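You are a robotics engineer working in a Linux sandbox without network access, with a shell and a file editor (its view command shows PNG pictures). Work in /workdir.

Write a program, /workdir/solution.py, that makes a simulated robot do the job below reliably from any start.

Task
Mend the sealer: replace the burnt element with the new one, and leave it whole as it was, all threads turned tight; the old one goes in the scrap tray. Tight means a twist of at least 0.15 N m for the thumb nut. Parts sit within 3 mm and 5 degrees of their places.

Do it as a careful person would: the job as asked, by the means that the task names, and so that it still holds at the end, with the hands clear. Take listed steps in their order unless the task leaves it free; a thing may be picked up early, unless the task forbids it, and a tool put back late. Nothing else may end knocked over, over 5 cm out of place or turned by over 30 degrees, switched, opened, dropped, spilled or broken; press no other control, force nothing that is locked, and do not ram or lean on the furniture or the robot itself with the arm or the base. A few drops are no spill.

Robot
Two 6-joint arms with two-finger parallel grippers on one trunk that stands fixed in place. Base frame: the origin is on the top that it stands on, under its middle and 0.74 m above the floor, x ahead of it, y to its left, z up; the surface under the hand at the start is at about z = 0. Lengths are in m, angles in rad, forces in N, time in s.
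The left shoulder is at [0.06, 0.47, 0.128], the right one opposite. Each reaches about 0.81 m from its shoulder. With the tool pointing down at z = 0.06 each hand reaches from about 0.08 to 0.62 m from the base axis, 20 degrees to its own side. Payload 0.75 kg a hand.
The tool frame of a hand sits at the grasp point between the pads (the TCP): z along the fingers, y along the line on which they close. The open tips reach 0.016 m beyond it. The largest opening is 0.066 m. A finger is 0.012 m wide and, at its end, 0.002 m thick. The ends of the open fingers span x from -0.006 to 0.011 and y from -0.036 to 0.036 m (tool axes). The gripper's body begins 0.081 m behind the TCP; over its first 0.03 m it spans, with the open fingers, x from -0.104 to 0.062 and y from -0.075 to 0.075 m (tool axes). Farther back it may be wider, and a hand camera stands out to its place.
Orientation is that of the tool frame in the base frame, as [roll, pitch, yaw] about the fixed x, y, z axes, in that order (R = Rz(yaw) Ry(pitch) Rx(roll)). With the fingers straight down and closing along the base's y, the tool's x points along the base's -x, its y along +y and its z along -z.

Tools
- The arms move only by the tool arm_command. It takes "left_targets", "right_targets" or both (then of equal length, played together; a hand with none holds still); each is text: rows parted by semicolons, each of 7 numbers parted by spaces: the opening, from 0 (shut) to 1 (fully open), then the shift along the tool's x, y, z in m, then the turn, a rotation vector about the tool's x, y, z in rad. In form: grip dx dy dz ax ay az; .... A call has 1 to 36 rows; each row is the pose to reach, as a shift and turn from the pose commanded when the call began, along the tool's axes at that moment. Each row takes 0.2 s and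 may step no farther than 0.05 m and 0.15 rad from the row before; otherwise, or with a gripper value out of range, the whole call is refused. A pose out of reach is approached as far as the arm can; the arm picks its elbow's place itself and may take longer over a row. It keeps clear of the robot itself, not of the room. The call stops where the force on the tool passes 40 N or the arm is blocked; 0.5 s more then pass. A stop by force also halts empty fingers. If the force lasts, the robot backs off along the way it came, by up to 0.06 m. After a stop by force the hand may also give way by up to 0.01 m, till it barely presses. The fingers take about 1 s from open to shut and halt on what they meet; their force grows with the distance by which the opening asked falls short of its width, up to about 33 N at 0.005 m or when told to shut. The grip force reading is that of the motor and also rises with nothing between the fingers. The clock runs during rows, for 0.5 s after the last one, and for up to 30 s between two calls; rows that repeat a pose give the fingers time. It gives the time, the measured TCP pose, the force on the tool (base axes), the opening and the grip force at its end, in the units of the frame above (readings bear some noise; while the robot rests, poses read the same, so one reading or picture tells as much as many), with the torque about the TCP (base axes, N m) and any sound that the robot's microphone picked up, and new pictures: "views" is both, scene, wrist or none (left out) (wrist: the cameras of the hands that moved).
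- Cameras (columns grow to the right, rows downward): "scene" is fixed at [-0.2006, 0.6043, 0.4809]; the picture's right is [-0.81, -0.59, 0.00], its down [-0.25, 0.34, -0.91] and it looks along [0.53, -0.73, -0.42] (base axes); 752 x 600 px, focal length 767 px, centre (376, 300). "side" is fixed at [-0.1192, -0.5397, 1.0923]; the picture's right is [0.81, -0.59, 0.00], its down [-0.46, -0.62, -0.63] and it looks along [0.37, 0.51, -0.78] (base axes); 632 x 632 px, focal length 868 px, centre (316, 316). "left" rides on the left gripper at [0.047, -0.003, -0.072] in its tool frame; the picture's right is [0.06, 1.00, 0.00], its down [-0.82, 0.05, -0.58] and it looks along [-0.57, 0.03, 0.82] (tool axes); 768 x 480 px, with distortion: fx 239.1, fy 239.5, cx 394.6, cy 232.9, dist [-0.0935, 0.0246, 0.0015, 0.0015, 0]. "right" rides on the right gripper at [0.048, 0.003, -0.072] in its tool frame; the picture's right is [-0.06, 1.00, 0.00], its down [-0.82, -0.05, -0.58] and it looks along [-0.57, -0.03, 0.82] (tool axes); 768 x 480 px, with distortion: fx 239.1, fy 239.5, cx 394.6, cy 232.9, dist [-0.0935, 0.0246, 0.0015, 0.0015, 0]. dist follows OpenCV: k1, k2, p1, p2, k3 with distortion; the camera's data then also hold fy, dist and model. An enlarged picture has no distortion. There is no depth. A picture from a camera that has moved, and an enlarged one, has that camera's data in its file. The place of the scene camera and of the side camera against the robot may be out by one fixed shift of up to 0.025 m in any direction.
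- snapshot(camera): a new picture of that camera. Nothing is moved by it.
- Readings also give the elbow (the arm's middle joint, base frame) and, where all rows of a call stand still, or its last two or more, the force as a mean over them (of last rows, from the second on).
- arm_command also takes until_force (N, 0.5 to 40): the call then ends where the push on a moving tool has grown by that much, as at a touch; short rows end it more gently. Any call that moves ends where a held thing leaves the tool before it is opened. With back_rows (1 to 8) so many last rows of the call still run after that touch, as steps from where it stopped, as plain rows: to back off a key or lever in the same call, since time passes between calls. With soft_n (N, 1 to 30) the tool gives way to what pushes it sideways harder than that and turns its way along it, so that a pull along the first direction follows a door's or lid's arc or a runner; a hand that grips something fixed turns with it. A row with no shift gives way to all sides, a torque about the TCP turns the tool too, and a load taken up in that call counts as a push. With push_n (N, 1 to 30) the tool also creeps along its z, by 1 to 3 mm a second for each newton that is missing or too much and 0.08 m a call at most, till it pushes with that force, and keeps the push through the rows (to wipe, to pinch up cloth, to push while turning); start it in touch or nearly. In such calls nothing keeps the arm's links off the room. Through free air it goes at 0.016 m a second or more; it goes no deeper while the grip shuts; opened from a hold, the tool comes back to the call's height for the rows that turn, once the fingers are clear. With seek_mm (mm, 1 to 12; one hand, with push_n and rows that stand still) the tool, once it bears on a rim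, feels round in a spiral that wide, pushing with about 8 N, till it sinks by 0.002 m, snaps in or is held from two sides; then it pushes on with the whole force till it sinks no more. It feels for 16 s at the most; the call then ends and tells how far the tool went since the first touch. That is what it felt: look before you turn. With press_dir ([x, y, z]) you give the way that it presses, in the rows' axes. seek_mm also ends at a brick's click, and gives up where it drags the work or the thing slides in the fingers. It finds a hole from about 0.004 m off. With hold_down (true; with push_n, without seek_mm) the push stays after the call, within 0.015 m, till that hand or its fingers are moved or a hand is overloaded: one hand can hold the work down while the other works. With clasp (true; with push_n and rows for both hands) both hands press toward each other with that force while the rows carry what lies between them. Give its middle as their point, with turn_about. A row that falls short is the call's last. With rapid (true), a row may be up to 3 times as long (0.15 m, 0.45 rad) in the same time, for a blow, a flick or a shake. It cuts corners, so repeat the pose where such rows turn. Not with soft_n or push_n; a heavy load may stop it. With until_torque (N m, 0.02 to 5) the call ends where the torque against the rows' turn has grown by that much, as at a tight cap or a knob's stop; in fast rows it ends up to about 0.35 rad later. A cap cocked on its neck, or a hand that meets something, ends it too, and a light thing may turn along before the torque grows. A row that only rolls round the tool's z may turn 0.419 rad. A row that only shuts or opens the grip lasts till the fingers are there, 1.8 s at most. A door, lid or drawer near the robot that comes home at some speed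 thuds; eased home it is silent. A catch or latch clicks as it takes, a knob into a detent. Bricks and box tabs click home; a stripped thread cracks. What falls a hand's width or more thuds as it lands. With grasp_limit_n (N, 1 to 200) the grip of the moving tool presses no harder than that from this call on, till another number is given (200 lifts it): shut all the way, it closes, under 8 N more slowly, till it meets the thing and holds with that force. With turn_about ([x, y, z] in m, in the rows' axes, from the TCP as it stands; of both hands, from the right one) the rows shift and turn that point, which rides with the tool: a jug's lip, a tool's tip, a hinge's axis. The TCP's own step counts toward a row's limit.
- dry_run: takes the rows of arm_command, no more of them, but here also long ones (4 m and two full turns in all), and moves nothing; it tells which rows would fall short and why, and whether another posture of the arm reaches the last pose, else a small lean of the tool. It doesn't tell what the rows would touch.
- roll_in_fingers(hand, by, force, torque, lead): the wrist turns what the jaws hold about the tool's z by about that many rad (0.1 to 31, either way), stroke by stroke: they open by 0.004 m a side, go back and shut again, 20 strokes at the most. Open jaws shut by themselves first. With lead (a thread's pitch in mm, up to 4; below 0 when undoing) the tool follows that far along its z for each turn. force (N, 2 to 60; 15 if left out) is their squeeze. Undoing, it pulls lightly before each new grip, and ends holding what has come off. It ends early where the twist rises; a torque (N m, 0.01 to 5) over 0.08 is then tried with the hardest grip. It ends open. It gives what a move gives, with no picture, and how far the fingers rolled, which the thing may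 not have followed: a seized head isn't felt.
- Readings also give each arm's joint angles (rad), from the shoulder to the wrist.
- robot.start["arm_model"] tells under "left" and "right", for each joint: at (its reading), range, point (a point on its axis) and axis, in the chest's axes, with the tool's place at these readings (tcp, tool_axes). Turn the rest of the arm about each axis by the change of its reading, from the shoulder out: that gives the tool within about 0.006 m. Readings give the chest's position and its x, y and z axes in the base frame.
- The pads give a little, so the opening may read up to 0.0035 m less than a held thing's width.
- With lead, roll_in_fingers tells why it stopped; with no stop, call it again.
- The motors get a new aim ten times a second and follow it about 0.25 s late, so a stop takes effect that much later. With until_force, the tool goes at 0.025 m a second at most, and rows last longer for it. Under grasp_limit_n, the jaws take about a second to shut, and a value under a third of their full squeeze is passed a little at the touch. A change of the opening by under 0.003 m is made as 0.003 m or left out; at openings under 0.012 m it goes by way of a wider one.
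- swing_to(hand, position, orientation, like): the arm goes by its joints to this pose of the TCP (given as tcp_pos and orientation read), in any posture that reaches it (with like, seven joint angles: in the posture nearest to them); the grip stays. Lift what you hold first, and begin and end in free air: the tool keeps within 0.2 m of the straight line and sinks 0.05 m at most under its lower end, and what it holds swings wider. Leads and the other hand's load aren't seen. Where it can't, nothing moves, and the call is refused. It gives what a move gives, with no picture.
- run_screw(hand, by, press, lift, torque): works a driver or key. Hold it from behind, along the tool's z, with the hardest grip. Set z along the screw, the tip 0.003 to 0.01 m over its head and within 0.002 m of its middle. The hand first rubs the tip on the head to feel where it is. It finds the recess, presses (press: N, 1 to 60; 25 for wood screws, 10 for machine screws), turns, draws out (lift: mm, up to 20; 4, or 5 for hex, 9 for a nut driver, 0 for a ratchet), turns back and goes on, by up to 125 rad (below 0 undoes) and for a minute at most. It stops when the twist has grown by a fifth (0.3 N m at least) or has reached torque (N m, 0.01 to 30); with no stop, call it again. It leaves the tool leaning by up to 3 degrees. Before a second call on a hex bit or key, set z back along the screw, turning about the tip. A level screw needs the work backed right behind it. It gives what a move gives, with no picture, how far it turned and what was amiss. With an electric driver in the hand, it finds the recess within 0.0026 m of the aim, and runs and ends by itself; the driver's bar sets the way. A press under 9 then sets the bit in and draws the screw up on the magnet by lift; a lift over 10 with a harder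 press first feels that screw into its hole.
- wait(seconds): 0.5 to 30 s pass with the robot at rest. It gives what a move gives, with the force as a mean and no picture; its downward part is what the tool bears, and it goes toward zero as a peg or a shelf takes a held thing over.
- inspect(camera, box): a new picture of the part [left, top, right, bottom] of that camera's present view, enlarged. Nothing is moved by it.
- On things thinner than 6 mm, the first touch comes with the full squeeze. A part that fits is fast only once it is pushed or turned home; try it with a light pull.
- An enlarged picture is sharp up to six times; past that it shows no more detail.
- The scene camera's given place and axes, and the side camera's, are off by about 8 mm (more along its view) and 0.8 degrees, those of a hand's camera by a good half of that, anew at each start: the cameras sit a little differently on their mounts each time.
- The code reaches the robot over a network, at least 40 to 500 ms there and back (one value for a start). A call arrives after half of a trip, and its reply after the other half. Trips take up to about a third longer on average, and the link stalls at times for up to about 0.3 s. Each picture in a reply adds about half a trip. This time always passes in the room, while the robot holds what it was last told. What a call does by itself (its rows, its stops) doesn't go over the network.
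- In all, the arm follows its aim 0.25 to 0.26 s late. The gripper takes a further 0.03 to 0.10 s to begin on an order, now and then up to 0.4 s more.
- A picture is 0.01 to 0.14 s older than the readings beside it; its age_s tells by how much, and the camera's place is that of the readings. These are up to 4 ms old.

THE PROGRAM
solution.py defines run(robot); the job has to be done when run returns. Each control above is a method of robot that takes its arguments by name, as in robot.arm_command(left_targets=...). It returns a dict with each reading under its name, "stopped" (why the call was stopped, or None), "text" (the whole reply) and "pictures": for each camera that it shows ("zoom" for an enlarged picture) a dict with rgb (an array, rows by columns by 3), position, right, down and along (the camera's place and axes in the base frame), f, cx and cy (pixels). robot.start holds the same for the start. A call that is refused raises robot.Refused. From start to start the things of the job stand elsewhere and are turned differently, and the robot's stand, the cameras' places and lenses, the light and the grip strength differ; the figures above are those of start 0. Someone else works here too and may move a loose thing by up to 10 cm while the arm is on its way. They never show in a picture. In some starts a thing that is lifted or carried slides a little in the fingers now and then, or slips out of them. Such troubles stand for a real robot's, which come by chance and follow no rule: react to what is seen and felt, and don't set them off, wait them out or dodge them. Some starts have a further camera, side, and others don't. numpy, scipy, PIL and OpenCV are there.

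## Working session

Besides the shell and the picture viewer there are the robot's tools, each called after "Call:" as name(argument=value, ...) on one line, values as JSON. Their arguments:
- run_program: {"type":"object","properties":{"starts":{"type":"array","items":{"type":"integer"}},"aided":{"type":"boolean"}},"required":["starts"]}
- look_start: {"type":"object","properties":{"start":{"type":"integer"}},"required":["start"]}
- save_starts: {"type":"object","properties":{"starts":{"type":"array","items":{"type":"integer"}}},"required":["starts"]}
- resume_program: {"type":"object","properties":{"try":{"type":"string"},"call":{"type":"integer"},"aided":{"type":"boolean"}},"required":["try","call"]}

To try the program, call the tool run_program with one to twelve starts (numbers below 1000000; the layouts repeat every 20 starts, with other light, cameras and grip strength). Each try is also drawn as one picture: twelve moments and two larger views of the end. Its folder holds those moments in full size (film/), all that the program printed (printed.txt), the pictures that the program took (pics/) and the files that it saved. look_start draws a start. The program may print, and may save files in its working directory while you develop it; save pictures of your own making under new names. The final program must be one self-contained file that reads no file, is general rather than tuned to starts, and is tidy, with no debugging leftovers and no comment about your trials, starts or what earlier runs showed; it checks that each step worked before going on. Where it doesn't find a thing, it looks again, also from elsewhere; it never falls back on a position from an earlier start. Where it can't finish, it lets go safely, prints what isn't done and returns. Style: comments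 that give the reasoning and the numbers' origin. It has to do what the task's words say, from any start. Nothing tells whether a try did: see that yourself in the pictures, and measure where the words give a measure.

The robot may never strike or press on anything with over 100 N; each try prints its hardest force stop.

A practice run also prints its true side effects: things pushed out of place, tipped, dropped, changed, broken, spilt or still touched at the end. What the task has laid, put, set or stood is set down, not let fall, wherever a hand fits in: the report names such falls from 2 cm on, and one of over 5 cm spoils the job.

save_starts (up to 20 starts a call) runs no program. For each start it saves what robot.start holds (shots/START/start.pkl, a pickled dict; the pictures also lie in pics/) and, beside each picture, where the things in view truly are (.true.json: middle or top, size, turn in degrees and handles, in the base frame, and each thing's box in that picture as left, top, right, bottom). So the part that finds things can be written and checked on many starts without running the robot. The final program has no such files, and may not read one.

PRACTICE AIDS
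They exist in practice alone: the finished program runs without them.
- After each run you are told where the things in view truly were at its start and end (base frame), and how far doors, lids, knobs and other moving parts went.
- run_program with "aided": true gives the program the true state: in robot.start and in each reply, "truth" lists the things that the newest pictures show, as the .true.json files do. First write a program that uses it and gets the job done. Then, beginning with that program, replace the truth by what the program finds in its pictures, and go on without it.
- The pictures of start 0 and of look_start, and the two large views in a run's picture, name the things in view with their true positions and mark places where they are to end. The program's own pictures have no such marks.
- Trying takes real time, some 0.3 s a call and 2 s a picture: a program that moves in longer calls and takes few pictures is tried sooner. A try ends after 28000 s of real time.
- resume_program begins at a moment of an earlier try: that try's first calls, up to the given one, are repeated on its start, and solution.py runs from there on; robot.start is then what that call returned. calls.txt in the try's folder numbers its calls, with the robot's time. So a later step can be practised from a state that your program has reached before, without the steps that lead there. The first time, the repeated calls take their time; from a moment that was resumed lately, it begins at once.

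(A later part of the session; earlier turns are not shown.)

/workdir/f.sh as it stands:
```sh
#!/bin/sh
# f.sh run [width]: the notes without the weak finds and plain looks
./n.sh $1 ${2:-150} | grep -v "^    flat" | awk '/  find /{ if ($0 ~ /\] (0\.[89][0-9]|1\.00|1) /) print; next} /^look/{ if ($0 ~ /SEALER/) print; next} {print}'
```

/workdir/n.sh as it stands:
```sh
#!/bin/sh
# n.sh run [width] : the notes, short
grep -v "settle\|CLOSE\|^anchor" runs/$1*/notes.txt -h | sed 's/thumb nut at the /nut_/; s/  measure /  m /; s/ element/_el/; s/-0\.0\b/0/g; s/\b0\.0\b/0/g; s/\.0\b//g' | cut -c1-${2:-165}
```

Call:
resume_program(try="042_start7", call=224, aided=true)

```text
start 7: the program crashed; ended at 394 s after 18 calls; force stops 0; side effects: sp heater is still touched; picture: runs/052_start7/film.png
truly, at the start (base frame, m): new element middle [0.465, -0.102, 0.021], turned -89.0 degrees; element cover middle [0.278, -0.065, 0.067], turned -90.0 degrees; thumb nut middle [0.263, 0.005, 0.07], turned -90.0 degrees; thumb nut middle [0.263, -0.135, 0.07], turned -90.0 degrees; burnt element middle [0.297, -0.065, 0.069], turned -90.0 degrees; scrap top [0.327, 0.175, 0.004], turned -90.0 degrees; spare sealer arm middle [0.297, -0.35, 0.25], turned to 125.0 degrees (shut 0.0, open 125.0); spare sealer middle [0.291, -0.09, 0.056], turned -90.0 degrees; scrap tray middle [0.327, 0.175, 0.013], turned -90.0 degrees; element rest middle [0.465, -0.102, 0.008], turned -89.0 degrees; leaflet middle [0.648, 0.002, 0.133], turned -91.0 degrees; bottle cap middle [0.237, 0.405, 0.011], turned 90.0 degrees; refill bottle middle [0.327, 0.465, 0.07], turned -168.0 degrees; refill bottle middle [0.412, 0.465, 0.07], turned -121.0 degrees
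truly, at the end (base frame, m): new element middle [0.288, -0.015, 0.173], turned -89.0 degrees; element cover middle [0.142, -0.069, 0.009], turned -89.0 degrees; thumb nut middle [0.129, -0.211, 0.009], turned -67.0 degrees; thumb nut middle [0.179, -0.206, 0.009], turned -23.0 degrees; burnt element middle [0.329, 0.176, 0.009], turned 0.0 degrees; scrap top [0.327, 0.175, 0.004], turned -90.0 degrees; spare sealer middle [0.289, -0.09, 0.056], turned -89.0 degrees; scrap tray middle [0.327, 0.175, 0.013], turned -90.0 degrees; bottle cap middle [0.237, 0.405, 0.011], turned 90.0 degrees; element rest middle [0.465, -0.102, 0.008], turned -89.0 degrees; bottle cap middle [0.237, 0.465, 0.011], turned 90.0 degrees; refill bottle middle [0.327, 0.465, 0.07], turned -168.0 degrees; bottle cap middle [0.237, 0.525, 0.011], turned 90.0 degrees; refill bottle middle [0.412, 0.465, 0.07], turned -121.0 degrees; refill bottle middle [0.327, 0.55, 0.07], turned 98.0 degrees; leaflet middle [0.648, 0.002, 0.133], turned -91.0 degrees
truly, parts that move: spare sealer arm turns from 0 (shut) to 125 (open) degrees: 125 at the start, 125 to 125 on the way, 125 at the end
Traceback (most recent call last):
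  File "solution.py", line 2086, in run
    job.set_down(h,part,flat(np.array([24,120,67])*MM))
    ~~~~~~~~~~~~^^^^^^^^^^^^^^^^^^^^^^^^^^^^^^^^^^^^^^^
  File "solution.py", line 1798, in set_down
    hand.move(raised(part.tool_for(goal()), 30 * MM))
    ~~~~~~~~~^^^^^^^^^^^^^^^^^^^^^^^^^^^^^^^^^^^^^^^^
  File "solution.py", line 983, in move
    a, b = route[-1], self.must_reach(goal)
                      ~~~~~~~~~~~~~~~^^^^^^
  File "solution.py", line 828, in must_reach
    raise Setback(f'the {self.side} hand cannot reach where it has to go')
<run_path>.Setback: the right hand cannot reach where it has to go
```

```bash
cd /workdir && ./f.sh 052 160 | sed 's/new_el //; s/ moved [^]]*]//' | grep -v "^  m \|^sealer" | tail -n +6 | head -70
```

```text
(no output)
```

```bash
cd /workdir && wc -l src/*.py && cat x11.py && cat res.sh && cat src/0_head.py src/a_geom.py
```

```text
     9 src/0_head.py
   132 src/a_geom.py
   282 src/b_vision.py
   177 src/c_shapes.py
   366 src/d_hand.py
    99 src/dev.py
   999 src/e_job.py
    22 src/f_run.py
  2086 total

FROM=None
LOST=None
LAST=99
new_element_edges=burnt_element_edges=None
def shim(job,robot):
    if not hasattr(job,'rest'):
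        new=Job(robot)
        for o,n in zip(job.loose,new.loose):
            n.__dict__.update({k:v for k,v in o.__dict__.items() if k in ('hand','held','first_held','lying','level','seen','seated','tight')})
        new.left,new.right,new.working=job.left,job.right,job.working
        job.__dict__=new.__dict__
    if LOST:
        h=job.working; h.take(robot.wait(seconds=.5)); h.commanded,h.anchored,h.opening=h.read,False,0
        p=eval(LOST); p.seen=p.seated=False; p.level=None; job.recover()

WHAT='fresh'
DROPS=[(95,0,110,0,-45),(100,20,120,15,-60),(90,10,125,-15,-25)]
def run(robot):
    robot,(job,k)=load(FROM,robot); shim(job,robot)
    part=getattr(job,WHAT); hands={'fresh':(job.right,job.left),'burnt':(job.left,),'cover':(job.right,)}[WHAT]
    def attempts(what,step):
        for attempt in range(4):
            try:
                if attempt: job.recover()
                step(); return True
            except (Setback,robot.Refused) as e:
                print('SETBACK',what,':',str(e)[:90],'call',robot.n); note('SETBACK',e,'call',robot.n)
    try:
        h=job.take(part,*hands); part.dropped=True
        job.set_down(h,part,flat(np.array([24,120,67])*MM))
        job.turn_over(job.use(job.left),part); print('turned',part.lie,truth_of(robot,part))
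        h,room=job.choose_grasp(part,hands); job.close_on(job.use(h),part); job.lift(h,part,.01)
        job.set_down(h,part,flat(np.array([110,-20,-part.lowest(np.eye(4))*1e3])*MM,10*DEG))
        print('laid',truth_of(robot,part),'call',robot.n); note('===== real','pic',len(LOG))
        if FINISH: print('finished',attempts('finish',job.steps()[k][1]))
    finally: dump()
FINISH=True
#!/bin/sh
# res.sh [ck [lost-expr]] : build solution.py for a resume
f=None; l=None; [ -n "$1" ] && f="'/workdir/runs/$1.pkl'"; [ -n "$2" ] && l="'$2'"
sed "s#^FROM=.*#FROM=$f#; s#^LOST=.*#LOST=$l#" ${3:-x6.py} > my/drv.py; sh build.sh my/drv.py
"""Mend the sealer: thumb nuts and cover off, the burnt element into the scrap tray, the new element onto
its pins, the cover back, and the nuts tight again.

The holes leave about a millimetre of play, while the arms' readings are off by up to a centimetre. So the
hands steer by their own cameras: the edges of the sealer and of each part are fitted to every picture, and
all poses are kept in the sealer's frame. Each step ends by looking at what it did, and can be begun again
from wherever a slipped or moved part has left things.
"""

import itertools
from collections import namedtuple
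from functools import partial

import cv2
import numpy as np
from scipy.ndimage import gaussian_filter1d
from scipy.spatial import ConvexHull
from scipy.spatial.transform import Rotation

MM = 0.001
DEG = np.pi / 180
X, Y, Z = np.eye(3)


class Setback(Exception):
    """A step did not work; it may when it is tried again."""


# ---------------------------------------------------------------------------------------------
# Poses (4 x 4 matrices)
# ---------------------------------------------------------------------------------------------

def rot(vector):
    return Rotation.from_rotvec(vector).as_matrix()


def rotvec(matrix):
    return Rotation.from_matrix(matrix).as_rotvec()


def pose(place=(0, 0, 0), axes=np.eye(3)):
    result = np.eye(4)
    result[:3, :3] = axes
    result[:3, 3] = place
    return result


def squared_up(axes):
    """The rotation nearest to three rounded axes, given as rows."""
    u, _, v = np.linalg.svd(np.array(axes, float).T)
    return u @ v


def inv(t):
    return pose(-t[:3, :3].T @ t[:3, 3], t[:3, :3].T)


def apply(t, points):
    return np.asarray(points, float) @ t[:3, :3].T + t[:3, 3]


def small(six):
    """The pose for a shift and a rotation vector."""
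    return pose(six[:3], rot(six[3:]))


def six(t):
    return np.r_[t[:3, 3], rotvec(t[:3, :3])]


def twist(a, b):
    """Shift and turn from pose a to pose b, along the axes of their common frame."""
    return np.r_[b[:3, 3] - a[:3, 3], rotvec(b[:3, :3] @ a[:3, :3].T)]


def raised(t, height):
    return pose(height * Z) @ t


def unit(v):
    return v / (np.linalg.norm(v, axis=-1, keepdims=True) + 1e-12)


def ring(count):
    """Level directions all round."""
    angles = np.arange(count) * 2 * np.pi / count
    return np.c_[np.cos(angles), np.sin(angles), 0 * angles]


def flat(place, yaw=0.0):
    """A level pose."""
    return pose(place, rot(yaw * Z))


def yaw_of(t):
    return np.arctan2(t[1, 0], t[0, 0])


def wrapped(angle, period):
    return (angle + period / 2) % period - period / 2


def tilt_of(t):
    return np.arccos(np.clip(t[2, 2], -1, 1))


def levelled(t, height):
    return flat([t[0, 3], t[1, 3], height], yaw_of(t))


def box(x, y, z):
    """The low and the high corner, from three ranges in mm."""
    return np.array([x, y, z], float).T * MM


def corners_of(low_and_high):
    return np.array(list(itertools.product(*low_and_high.T)))


def outside(points, low_and_high):
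    """About how far points lie outside a box."""
    return np.maximum(low_and_high[0] - points, points - low_and_high[1]).max(-1)


def clearance(solid, low_and_high):
    """About how far a convex solid, given by its corners, keeps from the edges of a box, up to 2 cm.
    It is less than nothing if the solid cuts an edge, or has a corner in the box."""
    if np.maximum(low_and_high[0] - solid.max(0), solid.min(0) - low_and_high[1]).max() > 0.02:
        return 0.02
    edges = np.concatenate([np.linspace(a, b, 2 + int(np.linalg.norm(b - a) / 0.008))
                            for a, b in itertools.combinations(corners_of(low_and_high), 2) if (a != b).sum() == 1])
    planes, depth = ConvexHull(solid).equations, outside(solid, low_and_high).min()
    return min((edges @ planes[:, :3].T + planes[:, 3]).max(1).min(), depth if depth < 0 else 0.02)


def downward(place, yaw=0.0, lean=0.0):
    """Tool pose with the fingers down. At yaw 0 they close along y and the camera looks toward +x;
    lean swings the fingertips away from the camera's side, about the line on which they close."""
    return pose(place, rot(yaw * Z) @ np.diag([-1.0, 1.0, -1.0]) @ rot(-lean * Y))
```

```bash
cd /workdir && cat src/e_job.py | head -420
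```

```text
# ---------------------------------------------------------------------------------------------
# The things
# ---------------------------------------------------------------------------------------------

LEANS = -35 * DEG, 45 * DEG  # at which the gripper's housing, and its camera, still clear the table by 2 cm

# How far a part may be from where it was last seen: flat on a known level, flat at any height, anyhow,
# anyhow on the table, and on its thread.
FLAT = spread_of([5 * MM, 5 * MM, 0.7 * MM], np.array([0.3, 0.3, 5]) * DEG)
LEVEL = FLAT + spread_of(8 * MM * Z, 0)
ASKEW = spread_of(5 * MM, 7 * DEG)
ON_TABLE = spread_of([5 * MM, 5 * MM, 1 * MM], 7 * DEG)
ON_THREAD = spread_of([0.2 * MM, 0.2 * MM, 8 * MM], np.array([0.5, 0.5, 12]) * DEG)


# A way to take a part: toward which end, how far off its middle, and with what lean of the tool.
Way = namedtuple('Way', 'end offset lean', defaults=(0.0, 0.0))


class Fixture:
    """A thing that is not to be handled. The arms keep clear of it, less what `give` allows."""

    def __init__(self, name, boxes, placed=np.eye(4), give=0.0, seen=True):
        self.name, self.boxes, self.pose, self.give, self.seen = name, boxes, placed, give, seen


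class Part:
    """A thing that lies somewhere in the sealer's frame, or rides in a hand."""

    swing, blur = 90 * DEG, 2.5 * MM  # through what turn, and how finely, it is searched for
    way, give, lie = Way(0), 0.0, UPRIGHT
    dropped = False  # whether it may have fallen
    toppled = False  # whether it has to be laid down and taken again before it is put in its place

    def __init__(self, name, placed, seen=True):
        self.name, self.seen, self.seated = name, seen, False
        self.hand, self.held, self.first_held, self.lying = None, None, None, placed
        self.level = placed[2, 3]  # the height of its top where what it lies on fixes that; None if it lies askew
        self.tried = []  # the places to look from and the ways to take it that have been tried since it was last held

    @property
    def pose(self):
        return self.lying if self.hand is None else self.hand.tool @ self.held

    @pose.setter
    def pose(self, placed):
        if self.hand is None:
            self.lying = placed
        else:
            self.held = inv(self.hand.tool) @ placed

    @property
    def place(self):
        return self.pose[:3, 3]

    def lowest(self, placed):
        return min(apply(placed, corners_of(low_and_high))[:, 2].min() for low_and_high in self.boxes)

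    def lies(self):
        """Each way in which it may lie flat: which face is up, and the height of that."""
        return [(UPRIGHT, level) for level in self.levels]

    def shape(self, placed):
        """The edges to know it by, when it has about this pose."""
        return self.edges

    def expected(self):
        """Where it should be, and the spread of that."""
        if self.hand:
            return self.hand.tool @ self.first_held, self.loose
        if self.level is not None:
            return levelled(self.pose, self.level), FLAT
        if self.lowest(self.pose) > 8 * MM:
            return self.pose, ASKEW
        to_own_axes = np.kron(np.eye(2), self.pose[:3, :3].T)
        return raised(self.pose, -self.lowest(self.pose)), to_own_axes @ ON_TABLE @ to_own_axes.T

    def guesses(self, placed):
        """Where a fit should begin. Long edges say nothing of a slide along them, or a rocking in the fingers."""
        pivot = pose(-self.way.end * self.way.offset * Y)
        rocked = [pivot @ pose(axes=rot(angle * DEG * X)) @ inv(pivot) for angle in (-3.5, 3.5) if self.hand]
        return [placed @ change for change in [pose(slide * MM * Y) for slide in (0, -4, 4, -9, 9)] + rocked]

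    def upright_at(self, placed):
        """The level pose nearest to one."""
        return levelled(placed, placed[2, 3])

    def sightings(self, view, around, radius, swing, hidden):
        """Level poses near one at which a picture shows something like it."""
        edges = self.shape(around)(apply(inv(around), view.camera[:3, 3]))
        return search(view, edges, around, radius, swing, self.blur, hidden)

    def falls(self, placed):
        """How it may lie after a fall, if it was sighted at this level pose."""
        return [placed]

    def looks_upright(self, eye):
        """Whether, seen from this point in its frame, it looks the same as from over its top."""
        return False

    def hold(self):
        """The tool's pose on the part. The fingers close across it, off its middle and toward one end,
        so that the camera looks down the hole there."""
        return downward([0, -self.way.end * self.way.offset, TIP - self.bite], self.way.end * 90 * DEG)

    def grasp(self, hand):
        """The tool's pose for taking it. A leaning tool rolls the part square to its pads as they shut."""
        middle = pose(self.boxes[0][0, 2] / 2 * Z)
        return self.pose @ middle @ pose(axes=rot(-self.way.lean * Y)) @ inv(middle) @ self.hold()

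    def gripped(self):
        return self.hand is not None and self.hand.opening == 0 and abs(self.hand.gap - self.width) < 4 * MM

    def taken_by(self, hand):
        self.held = self.first_held = inv(self.hold())
        self.hand, self.seated, self.tried = hand, False, []

    def left_at(self, level, seated=False):
        self.lying, self.hand, self.level, self.seated = self.pose, None, level, seated
        self.way = type(self).way

    def tool_for(self, placed):
        """The tool's pose that brings the held part to a pose."""
        return placed @ inv(self.held)

    def error(self):
        """How far its holes are from their places at the worst, sideways and upward."""
        apart = apply(self.pose, self.holes) - apply(self.seat, self.holes)
        return np.linalg.norm(apart[:, :2], axis=1).max(), apart[:, 2].max()

    def in_place(self):
        sideways, upward = self.error()
        return sideways < 3 * MM and upward < 2.5 * MM and tilt_of(self.pose) < 5 * DEG and self.lie == UPRIGHT


# Of each kind of part: `levels` are the heights that its top may have when it lies flat. `bite` is how far the
# fingertips reach below its top; that is as far as there is room, since things may slide in the fingers. It meets its
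# pins or studs at `entry` above its seat, and then goes down by `drop`. `tolerance` is for its shift and turn on the
# way there, and is less than half of the play. `loose` is how far it may sit from its usual place in the fingers.
# `ways` gives each way to take it, with how awkward that is.

class Tray(Part):
    edges, boxes, levels, blur, holes = staticmethod(tray_edges), TRAY_WALLS, [25 * MM], 5 * MM, None

    def in_place(self):
        return False


class Element(Part):
    """The burnt element, which may go in the tray any way up. Its frame lies in whichever face is up."""

    quality, levels = staticmethod(warm), np.array([13, 70]) * MM
    bite = 7.5 * MM
    seat, holes = flat([0, 0, 73 * MM]), ELEMENT_HOLES
    entry = drop = PIN_TOP - 64 * MM
    aside = flat([24 * MM, 0, 67 * MM])
    loose = spread_of([0.7 * MM, 5 * MM, 3 * MM], np.array([4, 0.7, 0.8]) * DEG)
    tolerance = [0.7 * MM, 0.7 * MM, 2 * MM, 1.2 * DEG, 2 * DEG, 0.45 * DEG]

    @property
    def boxes(self):
        return [ON_EDGE if self.lie == ON_SIDE else ELEMENT]

    @property
    def width(self):
        return 2 * self.boxes[0][1, 0]

    @property
    def opening(self):
        return self.width + 16 * MM

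    def edges(self, eye):
        return element_edges(eye, self.quality, self.lie)

    def lies(self):
        """After a fall it may be on the table or in the tray, on its rest, against the sealer, or on top of it."""
        if not self.dropped:
            return super().lies()
        return [(lie, (level + 5 * (lie == ON_SIDE)) * MM) for level in (10, 25, 45, 69) for lie in LIES]

    def ways(self):
        """Stretched over the sealer, the right elbow comes down by the lever. The other end of the element,
        or a lean of the tool toward the robot, keeps it clear. A fallen one may be free only near an end."""
        return {Way(end, offset * MM, lean * DEG): abs(lean) / 5 + (offset - 40) / 6 for end in (1, -1)
                for offset in (40, 70)[:1 + self.dropped] for lean in range(-20, 21, 5)}


class NewElement(Element):
    """The new element has to go in with its ribbon up. If it has fallen otherwise, it is laid on the free strip
    beside the rail so that it juts out over the sealer's front. There a hand can turn it over."""

    quality, levels = staticmethod(light), np.array([25, 9, 70]) * MM
    jutting = np.array([24, 120]) * MM

    def shape(self, placed):
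        """Wherever it has fallen, its upper face stands out; its flanks may be as grey as what they lie on."""
        return partial(element_edges, quality=light, lie=self.lie, flanks=not self.dropped or self.hand is not None)

    def taken_by(self, hand):
        self.toppled = self.lie != UPRIGHT or self.way.offset > 40 * MM
        if self.toppled:  # its ends look alike, so they are named to suit the hand
            self.way = self.way._replace(end=np.sign(hand.facing))
        super().taken_by(hand)

    def stopover(self):
        """If this hand does not reach the front, it lays the bar where the other one can take it."""
        front, middle = (flat([self.jutting[0], y, BODY[1, 2] - self.boxes[0][0, 2]]) for y in (self.jutting[1], 0))
        return front if self.lie != UPRIGHT and self.hand.ease(self.tool_for(front)) > 0.45 else middle

    def ready_to_turn(self):
        return self.lie != UPRIGHT and np.linalg.norm(self.place[:2] - self.jutting) < 12 * MM


class Cover(Part):
    edges, boxes, levels, swing = staticmethod(cover_edges), [CHANNEL, FLANGE], np.array([19, 77]) * MM, 180 * DEG
    width, opening, bite = 25 * MM, 40 * MM, 13 * MM
    seat, holes = flat([0, 0, 77 * MM]), COVER_HOLES
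    entry = drop = STUD_TOP - 58 * MM
    aside = flat([-0.135, 0, 19 * MM])
    loose = spread_of([0.7 * MM, 5 * MM, 3 * MM], np.array([4, 2, 0.8]) * DEG)
    tolerance = [0.8 * MM, 0.8 * MM, 2 * MM, 1.2 * DEG, 1.5 * DEG, 0.6 * DEG]

    def ways(self):
        return {Way(1, 20 * MM): 0}


class Nut(Part):
    edges, boxes, levels = staticmethod(nut_edges), [NUT * [0.95, 0.95, 1]], np.array([18, 79, 88]) * MM
    swing, blur, width = 0.0, 5 * MM, 25 * MM
    holes = np.zeros((1, 3))
    entry, drop = STUD_TOP - 61 * MM, 4.5 * MM  # the thread begins 4.5 mm below the stud's tip
    tolerance = [0.55 * MM, 0.55 * MM, 2 * MM, 1.5 * DEG, 1.5 * DEG, 20 * DEG]

    def __init__(self, name, stud, aside):
        self.seat, self.aside, self.tight = flat(stud + 79 * MM * Z), flat([*aside, 18 * MM]), True
        super().__init__(name, self.seat)

    def at_stud(self):
        return np.linalg.norm(self.place - self.seat[:3, 3]) < 15 * MM

    @property
    def opening(self):
        """At its stud, a finger opened any wider would not pass between it and the cover's channel."""
        return 31 * MM if self.at_stud() else 42 * MM

    @property
    def bite(self):
        """At its stud, the fingers thicken into the channel if their tips go lower than 71 mm."""
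        return np.clip(self.place[2] - 71 * MM, 8 * MM, 13 * MM) if self.at_stud() else 13 * MM

    @property
    def loose(self):
        return ASKEW if self.toppled else spread_of([3 * MM, 0.7 * MM, 4 * MM], np.array([1.5, 1.5, 8]) * DEG)

    def lowest(self, placed):
        rims = [radius * ring(24) + height * Z for radius, *heights in (KNOB, COLLAR) for height in heights]
        return apply(placed, np.concatenate(rims))[:, 2].min()

    def shape(self, placed):
        toppled = self.toppled if self.hand else tilt_of(placed) > 12 * DEG
        return nut_outline if toppled else nut_edges

    def expected(self):
        if self.seated:
            return flat([*self.seat[:2, 3], self.place[2]], yaw_of(self.pose)), ON_THREAD
        return super().expected()

    def guesses(self, placed):
        turns = (0, 10, -10) if self.shape(placed) is nut_edges else (0,)
        return [placed @ flat([0, 0, 0], turn * DEG) for turn in turns]

    def upright_at(self, placed):
        return flat(apply(placed, KNOB_MIDDLE) - KNOB_MIDDLE)

    def sightings(self, view, around, radius, swing, hidden):
        """However it lies, it shows as a brass spot round the middle of its knob."""
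        spot = Edges()
        spot.circle((0, 0, 0), 12 * MM, brass, 24)
        places = search(view, spot, flat(apply(around, KNOB_MIDDLE)), radius, 0, self.blur, hidden)
        return [placed @ pose(-KNOB_MIDDLE) for placed in places[:2]]

    def falls(self, placed):
        """On the rims of collar and knob, on its side, against something, or upside down."""
        turns = [tilt * DEG * axis for tilt, count in ((47, 12), (90, 12), (135, 8), (180, 1)) for axis in ring(count)]
        return [placed @ pose(KNOB_MIDDLE, rot(turn)) @ pose(-KNOB_MIDDLE) for turn in turns]

    def looks_upright(self, eye):
        return unit(eye)[2] < -np.cos(18 * DEG)

    def ways(self):
        """`end` counts twelfths of a turn. A toppled nut is best taken so that the tool can lean far to right it."""
        tilt = tilt_of(self.pose)
        ends = {0: 0, 6: 4} if 12 * DEG < tilt < 165 * DEG else {end: abs(end) / 2 for end in range(-5, 7)}
        leans = {LEANS[0]: 0, 0.0: 8} if tilt > 65 * DEG else {0.0: 0}
        return {Way(end, 0.0, lean): ends[end] + leans[lean] for end in ends for lean in leans
                if lean == 0 or end == 0 or tilt > 165 * DEG}

    def stopover(self):
        """On the free table, with the tool leaning so as to right it. It then drops into the nearest pose
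        in which it can rest; from over 120 degrees that would be upside down again."""
        spots = [downward([-0.14, -0.01, 0], self.hand.facing, lean) @ self.held for lean in (0, *np.linspace(*LEANS, 17))]
        spot = min(spots, key=lambda spot: min(tilt_of(spot), 120 * DEG))
        return raised(spot, -self.lowest(spot))

    def hold(self):
        """On two of its flats."""
        return downward([0, 0, TIP - self.bite], 15 * DEG)

    def grasp(self, hand):
        tilt, yaw = tilt_of(self.pose), hand.facing + self.way.end * 30 * DEG
        if tilt < 12 * DEG:
            return downward(self.place + (TIP - self.bite) * Z, yaw + wrapped(yaw_of(self.pose) + 15 * DEG, 30 * DEG))
        if tilt < 165 * DEG:
            yaw = np.arctan2(self.pose[1, 2], self.pose[0, 2]) + self.way.end * 30 * DEG
        # The knob's middle comes between the pads, 7 mm from their tips if these stay 3 mm above the ground.
        tool = downward(apply(self.pose, KNOB_MIDDLE), yaw, self.way.lean) @ pose([-2 * MM, 0, 7 * MM - TIP])
        return raised(tool, max(0, self.lowest(self.pose) + 3 * MM - apply(tool, TIP_CORNERS)[:, 2].min()))

    def taken_by(self, hand):
        self.toppled, held = tilt_of(self.pose) > 12 * DEG, inv(hand.tool) @ self.pose
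        super().taken_by(hand)
        if self.toppled:
            self.held = self.first_held = held

    def tool_for(self, placed):
        """An upright nut may be turned any way; the hand keeps its camera toward its shoulder."""
        turn = 0 if self.toppled else self.hand.facing + np.pi - yaw_of(placed @ inv(self.held))
        return placed @ flat([0, 0, 0], turn) @ inv(self.held)

    def in_place(self):
        """It is on its stud, whether on the thread or not."""
        sideways, upward = self.error()
        return sideways < 3 * MM and upward < 9 * MM and tilt_of(self.pose) < 12 * DEG


# ---------------------------------------------------------------------------------------------
# The job
# ---------------------------------------------------------------------------------------------

ROUGHLY = [1.2 * MM, 1.2 * MM, 2.2 * MM, 2 * DEG, 2 * DEG, 2 * DEG]  # tolerance of a grasp
TRAVEL = 135 * MM  # height of the grasp point at which fingers and load clear the nuts by 2 cm
STROKE = 2.75      # the wrist rolls from -3.05 to 3.05 rad; the rest is kept for finding the nut's flats
TIGHT = 0.25       # N m: the 0.15 asked for, and three times the scatter of the reading


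class Job:
    def __init__(self, robot):
        self.robot = robot
        self.left, self.right, self.working = Hand(robot, 'left'), Hand(robot, 'right'), None
        self.cover, self.burnt = Cover('cover', Cover.seat), Element('burnt element', Element.seat)
        self.nuts = [Nut('thumb nut at the hinge', STUDS[0], (-0.118, -0.14)),
                     Nut('thumb nut at the front', STUDS[1], (-0.168, -0.14))]
        # Until they have been seen, these two poses only say on which side of the sealer the search begins.
        self.fresh = NewElement('new element', flat([0.13, 0, 0]), seen=False)
        self.tray = Tray('scrap tray', flat([0, 0.24, 0], 90 * DEG), seen=False)
        self.loose = [self.cover, self.burnt, self.fresh, self.tray, *self.nuts]
        self.sealer, self.rest = Fixture('sealer', [BODY]), Fixture('rest', REST, give=14 * MM, seen=False)
        self.things = [self.sealer, Fixture('posts', [POSTS]), Fixture('lever', [LEVER], LEVER_OPEN),
                       Fixture('rail and studs', FITTINGS, give=14 * MM), self.rest, *self.loose]
        for part in (self.cover, self.burnt, *self.nuts):
            part.seated = True

    # -- seeing --

    def hidden(self, points, eye, itself=None):
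        """Which points other things hide from the eye."""
        hidden = np.zeros(len(points), bool)
        if isinstance(itself, Element) and itself.lie != UPRIGHT and itself.hand is None:
            # Without its ribbon it looks like the rail, so whatever is seen against that is left out.
            hidden |= behind(eye + 9 * (points - eye), eye, RAIL[0] - 2 * MM, RAIL[1] + 2 * MM)
        for part in self.things:
            if part is not itself and part.seen and not part.give:
                to_part = inv(part.pose)
                for low, high in part.boxes:
                    hidden |= behind(apply(to_part, points), apply(to_part, eye), low - MM * (X + Y), high + MM * (X + Y))
        return hidden

    def in_sight(self, part, placed, whole=None):
        """The part's shape, at about this pose, less the edges that are hidden."""
        def shape(eye):
            edges = (whole or part.shape(placed))(eye)
            return edges.keep(~self.hidden(apply(placed, edges.points), apply(placed, eye), part))
        return shape

    def landmarks(self, eye, with_cover=True):
        """What a hand steers by: the sealer with its tight nuts, and the cover while that sits on it."""
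        edges = self.in_sight(self.sealer, np.eye(4), sealer_edges)(eye)
        fixed = [(nut, nut.seat, round_nut_edges) for nut in self.nuts if nut.tight]
        if with_cover and self.cover.seated:
            fixed.append((self.cover, self.cover.pose, cover_edges))
        for part, placed, shape in fixed:
            edges.include(self.in_sight(part, placed, shape)(apply(inv(placed), eye)), placed)
        return edges

    def look(self, hand, with_cover=True):
        """Take a picture and steer by the sealer in it. The view is `steady` if the sealer was found there."""
        def fit_sealer():
            spread = hand.doubt_about(np.eye(4))
            reach = np.clip(3 * np.sqrt(np.trace(spread[:3, :3])) * 239 / view.camera[2, 3], 6, 30)
            return Fit([view], partial(self.landmarks, with_cover=with_cover), np.eye(4), spread, reach)

        view = hand.view()
        fit, doubt = fit_sealer(), hand.doubt.copy()
        if fit.share < 0.85 and fit.visible > 50:
            hand.jolted(8 * MM)  # perhaps the sealer has been moved
            other = fit_sealer()
            if other.share > 0.85 and other.count > 1.15 * fit.count:
                note('  SEALER MOVED %.2f %d' % (fit.share, fit.count))  # DEV
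                fit = other
            else:
                hand.doubt = doubt
        view.steady = fit.share > 0.6 and fit.count > (12 if fit.share > 0.9 else 25)
        old = hand.place  # DEV
        shown('look', view, hand, fit)  # DEV
        if view.steady:
            hand.learn(view, fit)
        note('look', len(LOG) - 1, hand.side[0], '%.2f %d' % (fit.share, fit.count), 'moved', mm(hand.place - old), tl(hand.tool), 'gap %.1f' % (hand.gap * 1e3), sealer_truth(self.robot))  # DEV
        return view
```

```bash
cd /workdir && sed -n 420,760p src/e_job.py
```

```text
    def fit_part(self, hand, part, view, expected, spread, reach=8, shape=None):
        """The best fit of a part that should be near a pose; a held one is sought where it was last."""
        placed = part.pose if part.hand else expected
        if not part.hand:
            spread = spread + hand.doubt_about(expected)
        shape = self.in_sight(part, placed, shape)
        fit = best_of(Fit([view], shape, expected, spread, reach, guess) for guess in part.guesses(placed))
        for twin in self.loose:
            if twin is not part and twin.seen and twin.holes is part.holes and \
                    np.linalg.norm(twin.place - fit.pose[:3, 3]) < 12 * MM:
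                fit.share = fit.merit = 0
        return fit

    def seek(self, hand, part, view, around, radius, swing, reach):
        """The best fit of a loose part within a radius of a level pose. It is taken to lie flat on that level,
        unless that fits poorly and a fall explains the picture better. The fit's `level` is None then."""
        def best(poses, spread, shape=None):
            return best_of(self.fit_part(hand, part, view, placed, spread, reach, shape) for placed in poses)

        def hidden(points):
            """Beyond the arms' reach stands a leaflet, whose lines look like bars."""
            on_table = points + (points - eye) * points[:, 2:] / (eye[2] - points[:, 2:])
            return self.hidden(points, eye, part) | (on_table[:, 0] > 0.25)

        eye = view.camera[:3, 3]
        places = part.sightings(view, around, radius, swing, hidden)
        fit = best(places, FLAT)
        fit.level = around[2, 3]
        if fit.share < 0.85:
            other = best(places, LEVEL)
            if other.share < 0.85:
                fallen = best([fall for placed in places for fall in part.falls(placed)], ASKEW)
                note('    flat %.2f %d level %.2f %d fallen %.2f %d' % (fit.share, fit.count, other.share, other.count, fallen.share, fallen.count))  # DEV
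                if not part.looks_upright(apply(inv(fallen.pose), eye)) and \
                        fallen.merit > 1.15 * best(places, LEVEL, part.shape(fallen.pose)).merit:
                    other = fallen
            if other.merit > 1.15 * fit.merit:
                fit, other.level = other, None
        return fit

    def look_for_ribbon(self, part, view, known=False):
        """Only its faint ribbon tells that the new element has fallen right side up. Once seen, that is `known`."""
        if part is self.fresh and part.dropped and part.hand is None and part.lie != ON_SIDE and not known:
            ribbon = Fit([view], self.in_sight(part, part.pose, ribbon_edges), part.pose, spread_of(0.3 * MM, 0.2 * DEG), 2)
            note('  ribbon %d of %d' % (ribbon.count, ribbon.visible))  # DEV
            part.lie = UPRIGHT if ribbon.count > 15 else UPSIDE_DOWN

    def measure(self, hand, part, view):
        """See exactly where a part is that is about where it should be."""
        expected, spread = part.expected()
        fit = self.fit_part(hand, part, view, expected, spread)
        fit.level = part.level
        if fit.share < 0.8:
            if part.hand or part.seated:
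                hand.jolted(3 * MM * part.seated)
                other = self.fit_part(hand, part, view, expected, spread, 20)
                other.level = part.level
            else:
                other = self.seek(hand, part, view, part.upright_at(expected), 25 * MM, part.swing / 6, 8)
            fit = best_of([fit, other])
        good = fit.share > (0.55 if fit.level is None else 0.62) and fit.count > 25
        shown(part.name, view, None, fit)  # DEV
        old = part.pose  # DEV
        if good:
            part.pose, part.level, part.seen = fit.pose if part.hand else hand.learn(view, fit), fit.level, True
            self.look_for_ribbon(part, view, known=part.lie == UPRIGHT)
        note('  measure' if good else '  MISS', part.name, '%.2f %d' % (fit.share, fit.count), ps(part.pose if good else fit.pose), 'ASKEW' * (fit.level is None), 'moved', mm(fit.pose[:3, 3] - old[:3, 3]), 'held ' + ps(inv(part.first_held) @ part.held) if part.hand else '', truth_of(self.robot, part))  # DEV
        return good

    def check(self, hand, *parts):
        """Look, and see that the parts are about where they were. A held part that the lamp's glare hides
        is taken to sit as before, as long as the fingers stand at its width."""
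        view = self.look(hand)
        for part in parts:
            if not (view.steady if part is self.sealer else self.measure(hand, part, view) or part.gripped()):
                part.seen = part is self.sealer
                raise Setback(f'the {part.name} is not where it was')

    def find_sealer(self, views, expected, radius):
        """The sealer's level pose in the frame of the views' cameras, or None."""
        top = Edges()
        top.rectangle(*BODY, 0, blue)
        fits = [Fit([view], self.landmarks, raised(placed, -50 * MM), spread_of([0.02, 0.02, 0.01], [0.015, 0.015, 0.1]), 16)
                for view in views
                for placed in search(view, top, raised(expected, 50 * MM), radius, 40 * DEG, 7 * MM)]
        best = best_of(fits)
        note('sealer', '%.2f %d' % (best.share, best.count), ps(best.pose))  # DEV
        return levelled(best.pose, 0) if best.share > 0.65 and best.merit > 55 else None

    def vantages(self, hand):
        """Places to look from that keep clear of the sealer's lever, each with the spot that it sees best."""
        y = -0.04 if hand is self.right else 0.1
        places = [((-0.01, y), downward([-0.02, y, 0.185])),
                  ((-0.13, y), downward([-0.125, y, 0.175])),
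                  ((-0.15, y - 0.06), downward([-0.16, y - 0.06, 0.15], hand.facing)),
                  ((0.14, y), downward([0.03, y, 0.15], 0, 30 * DEG)),
                  ((0.15, y - 0.06), downward([0.08, y + 0.04, 0.15], -60 * DEG)),
                  ((0.15, y + 0.12), downward([0.04, y + 0.04, 0.15], 45 * DEG, 20 * DEG))]
        if hand is self.right:
            places += [((-0.16, -0.22), downward([-0.17, -0.22, 0.15], hand.facing)),
                       ((-0.13, 0.12), downward([-0.14, 0.08, 0.175]))]
        else:
            places += [((0, 0.22), downward([0.02, 0.22, 0.18], -90 * DEG)),
                       ((0, 0.33), downward([0.02, 0.33, 0.18], -90 * DEG))]
        return [(spot, hand.within_reach(goal)) for spot, goal in places]

    def survey(self, hand):
        """Bring a hand over the sealer and find out where it is."""
        for _, goal in self.vantages(hand)[:4]:
            self.travel(hand, goal, FULL_GAP if hand.opening > 0 else None)
            hand.anchor()
            found = self.find_sealer([hand.view()], np.eye(4), 0.14)
            if found is not None:
                hand.rebase(found)
                if self.look(hand).steady:
                    return
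        raise Setback('the sealer cannot be seen')

    def find(self, part, hand):
        """If a part has been lost from sight, look for it from one place after another, the nearest first."""
        if part.seen:
            return
        self.use(hand)
        for spot, goal in sorted(self.vantages(hand),
                                 key=lambda place: part.tried.count(place[0]) + np.linalg.norm(place[0] - part.place[:2])):
            self.travel(hand, goal, FULL_GAP if hand.opening > 0 else None)
            view = self.look(hand)
            fits = []
            for lie, level in part.lies():
                part.lie, around = lie, flat([*spot, level], 90 * DEG if part is self.tray else 0)
                fits.append(self.seek(hand, part, view, around, 0.18, part.swing, 5))
                fits[-1].lie = lie
                note('  find', part.name, lie, mm(level), '%.2f %d' % (fits[-1].share, fits[-1].count), ps(fits[-1].pose), 'ASKEW' * (fits[-1].level is None), truth_of(self.robot, part))  # DEV
                if lie == UPRIGHT and fits[-1].share > 0.85 and fits[-1].count > 0.7 * len(part.edges(Z).points):
                    break
            fit = best_of(fits)
            part.lie = fit.lie
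            shown(part.name, view, None, fit)  # DEV
            if fit.share > 0.7 and fit.count > 0.45 * len(part.edges(Z).points):
                part.pose, part.level, part.seen = hand.learn(view, fit), fit.level, True
                self.look_for_ribbon(part, view)
                part.seated = part.in_place()
                part.tried.append(spot)
                if part is self.fresh and not self.rest.seen:
                    self.rest.pose, self.rest.seen = levelled(part.pose, 0), True
                return
        part.dropped = True
        raise Setback(f'the {part.name} cannot be found')

    # -- handling --

    def travel(self, hand, goal, opening=None):
        """Up, across and down to a pose."""
        height = max(TRAVEL, min(hand.place[2], goal[2, 3]))
        way = [raised(t, height - t[2, 3]) for t in (hand.tool, goal) if t[2, 3] < height - 5 * MM] + [goal]
        hand.move(*[hand.within_reach(t) for t in way], opening=opening)

    def park(self, hand):
        self.travel(hand, downward([-0.14, -0.16, 0.19], 90 * DEG) if hand is self.right else downward([-0.1, 0.32, 0.22]))

    def use(self, hand):
        """One hand works at a time, and the other waits out of its way."""
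        if hand is not self.working:
            self.park(self.working)
            self.working = hand
            self.survey(hand)
        return hand

    def room(self, hand, tool, part):
        """How far the arm keeps from all other things when it takes a part with this pose of the tool;
        little or less if it can hardly reach it."""
        q = hand.joints_for(tool)
        if q is None:
            return -1
        play = min(q[ELBOW] - 0.35, hand.chain.range[ROLL, 1] - abs(q[ROLL]) - 0.05)  # 0.2 rad of it count as 16 mm
        rooms, solids = [0.08 * play], hand.solids(q, part.opening)
        for other in self.things:
            if other.seen and other is not part:
                rooms += [other.give + clearance(apply(inv(other.pose), solid), low_and_high)
                          for solid in solids for low_and_high in other.boxes]
        return min(rooms)

    def choose_grasp(self, part, hands):
        """Of the grasps with room enough, the plainest. Gives the hand for it, and the room."""
        def merit(option):
            hand, (part.way, awkward) = option
            room = min(self.room(hand, raised(part.grasp(hand), height), part) for height in (0, 45 * MM))
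            awkward += (part.way.end * hand.facing < 0) + (hand is not self.working) + 3 * part.tried.count(part.way)
            awkward += 6 * (part.lie != UPRIGHT and hand is self.right)  # the left one will have to turn it over
            return min(room, 15 * MM) - awkward * MM, room

        choice = max(itertools.product(hands, part.ways().items()), key=merit)
        note('grasp', choice[0].side, choice[1], mm(merit(choice)))  # DEV
        return choice[0], merit(choice)[1]

    def draw_clear(self, hand, part):
        """The fingers are too thick to close on a long part that lies by the sealer's side. Turned across it and
        leaning until their edge is plumb, they are slim enough to press on its top and draw it away."""
        yaw = wrapped(yaw_of(part.pose), np.pi)
        across = rot(yaw * Z) @ X
        side = np.sign(across @ (part.place - BODY.mean(0)))

        def pressing(height):
            return downward(part.place + height * Z, yaw, (-12 if side > 0 else 20) * DEG) @ pose(-TIP_CORNERS[:2].mean(0))

        self.travel(hand, pressing(60 * MM), 15 * MM)
        self.check(hand, part)
        hand.move(pressing(10 * MM), step=10 * MM)
        self.check(hand, part)
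        # The knuckles stand out by 40 mm from the pads at the height of the sealer's top.
        away = pose(side * max(15 * MM, 48 * MM + part.opening / 2 - outside(part.place, BODY)) * across)
        hand.move(pressing(-5 * MM), away @ pressing(-5 * MM), away @ pressing(15 * MM), step=4 * MM)
        part.seen = False

    def turn_over(self, hand, bar):
        """Take the bar's jutting end with the tool slanting 45 degrees away from the robot, and swing it to 45 degrees
        toward it. The pads hold two opposite edges, so the bar turns by a quarter; if they slip flat, it goes 45 degrees
        farther and falls on by itself. Always turned the same way, it comes upright in three turns at the most."""
        def slanting(angle, middle, yaw=0.0):
            return flat(middle, yaw) @ pose(70 * MM * Y, rot(angle * DEG * Y)) @ downward((TIP - 6.5 * MM) * Z, -90 * DEG)

        def grasp():
            return slanting(45, apply(bar.pose, bar.boxes[0].mean(0)), wrapped(yaw_of(bar.pose), np.pi))

        self.travel(hand, raised(grasp(), 45 * MM), 50 * MM)  # opened so wide, the lower finger passes beside the bar
        for height in (20 * MM, 0):
            self.check(hand, bar)
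            hand.move(raised(grasp(), height), step=6 * MM)
        hand.settle(hand.must_reach(grasp()), ROUGHLY)
        hand.grip(0)
        note('  turning gap', mm(hand.gap))  # DEV
        bar.seen = False
        middle = np.array([bar.jutting[0] + 2 * MM, bar.place[1], BODY[1, 2] + 9 * MM])  # its edges just clear of the top
        hand.move(*[raised(slanting(angle, middle), 10 * MM) for angle in (45, 0, -45)], step=6 * MM)
        self.look(hand)
        hand.move(slanting(-45, middle), step=4 * MM)
        hand.settle(hand.must_reach(slanting(-45, middle)), ROUGHLY)
        note('  turned gap', mm(hand.gap), truth_of(self.robot, bar))  # DEV
        hand.grip(50 * MM)
        hand.jolted()
        hand.move(hand.tool @ pose(-35 * MM * Z), step=8 * MM)
        self.find(bar, hand)

    def let_go(self, hand, part, level):
        hand.grip(part.opening)
        part.left_at(level, part.seated)
        hand.jolted()
        hand.sink(-part.bite - 8 * MM, 4 * MM)

    def close_on(self, hand, part):
        """Bring the open fingers round a part, looking at it all the way, and shut them. If it has been moved
        meanwhile, or lies otherwise than it seemed, this is broken off, and False is given."""
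        def as_planned():
            self.check(hand, part)
            change = abs(twist(planned, part.grasp(hand)))
            return change[:3].max() < 12 * MM and change[3:].max() < 35 * DEG

        planned, hover = part.grasp(hand), part.bite + 9 * MM
        self.travel(hand, raised(planned, 45 * MM), part.opening)
        if not as_planned():
            return False
        hand.move(hand.tool_at(hand.over(part.grasp(hand), hover)), step=10 * MM)
        if not as_planned():
            return False
        hand.settle(hand.over(part.grasp(hand), hover), ROUGHLY)
        hand.sink(hand.place[2] - part.grasp(hand)[2, 3], 3 * MM)
        # From this near, fingers and glare may hide the part; then the last sight of it stands.
        if self.measure(hand, part, self.look(hand)) and np.linalg.norm((part.grasp(hand) - planned)[:3, 3]) > 15 * MM:
            return False
        hand.settle(hand.must_reach(part.grasp(hand)), ROUGHLY)
        note('  grasp off by', ps(inv(part.grasp(hand)) @ hand.tool))  # DEV
        if np.linalg.norm(hand.place - part.grasp(hand)[:3, 3]) > 8 * MM:
            raise Setback(f'the fingers do not get round the {part.name}')
        hand.grip(0)
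        hand.jolted()
        note('  gap', mm(hand.gap))  # DEV
        if abs(hand.gap - part.width) > 4 * MM:
            raise Setback(f'the fingers missed the {part.name}')
        return True

    def lift(self, hand, part, height):
        part.taken_by(hand)
        hand.sink(-height)
        hand.move(raised(hand.tool, 15 * MM), step=8 * MM)
        self.check(hand, part)

    def take(self, part, *hands):
        """Have a part upright in one of the hands, wherever and however it lies now."""
        for _ in range(12):
            if part.hand is not None and not part.toppled:
                return part.hand
            if part.hand is not None:
                self.set_down(part.hand, part, part.stopover())
            self.find(part, hands[0])
            if part is self.fresh and part.ready_to_turn():
                self.turn_over(self.use(self.left), part)
                continue
            hand, room = self.choose_grasp(part, hands)
            by_the_wall = part.lowest(part.pose) < 8 * MM and outside(part.place, BODY) < 55 * MM
            if room < 1 * MM and part.way.offset and by_the_wall:
                self.draw_clear(self.use(hand), part)
            elif room < -8 * MM:  # the arm's solids are drawn that much too large
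                part.seen = False
                raise Setback(f'no hand has room to take the {part.name}')
            else:
                part.tried.append(part.way)
                if self.close_on(self.use(hand), part):
                    self.lift(hand, part, part.entry + 3 * MM)
                    if part.dropped and part.way.offset and hand.place[1] < 0:  # turned here, it might sweep the lever
                        self.travel(hand, pose([hand.place[0], 0, TRAVEL], hand.tool[:3, :3]))
                else:
                    part.tried.pop()
        raise Setback(f'the {part.name} does not come upright into the hand')

    def set_down(self, hand, part, spot, *beside):
        """Lay a held part at a spot. If it goes in the tray, the spot is given in the tray's frame."""
        def goal():
            return levelled(beside[0].pose, 0) @ spot if beside else spot

        self.travel(hand, raised(part.tool_for(goal()), TRAVEL - 25 * MM))
        self.check(hand, part, *beside)
        hand.move(raised(part.tool_for(goal()), 30 * MM))
        self.check(hand, part)
        hand.move(hand.tool_at(hand.over(part.tool_for(goal()), 9 * MM)), step=7 * MM)
        hand.sink(part.lowest(part.pose) - part.lowest(spot) + 0.5 * MM)
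        note('  set down', ps(inv(goal()) @ part.pose), hand.force)  # DEV
        self.let_go(hand, part, None if part.toppled else spot[2, 3])
        hand.move(raised(hand.tool, 70 * MM))
        if part.toppled:
            part.seen = False
        else:
            self.check(hand, *beside, part)

    def place_cover(self, hand):
        """The cover shifts by a millimetre in its holes. To serve as a landmark, it is measured afresh against the others."""
        hand.jolted(3 * MM)
        view = self.look(hand, with_cover=False)
        if view.steady:
            self.measure(hand, self.cover, view)
```

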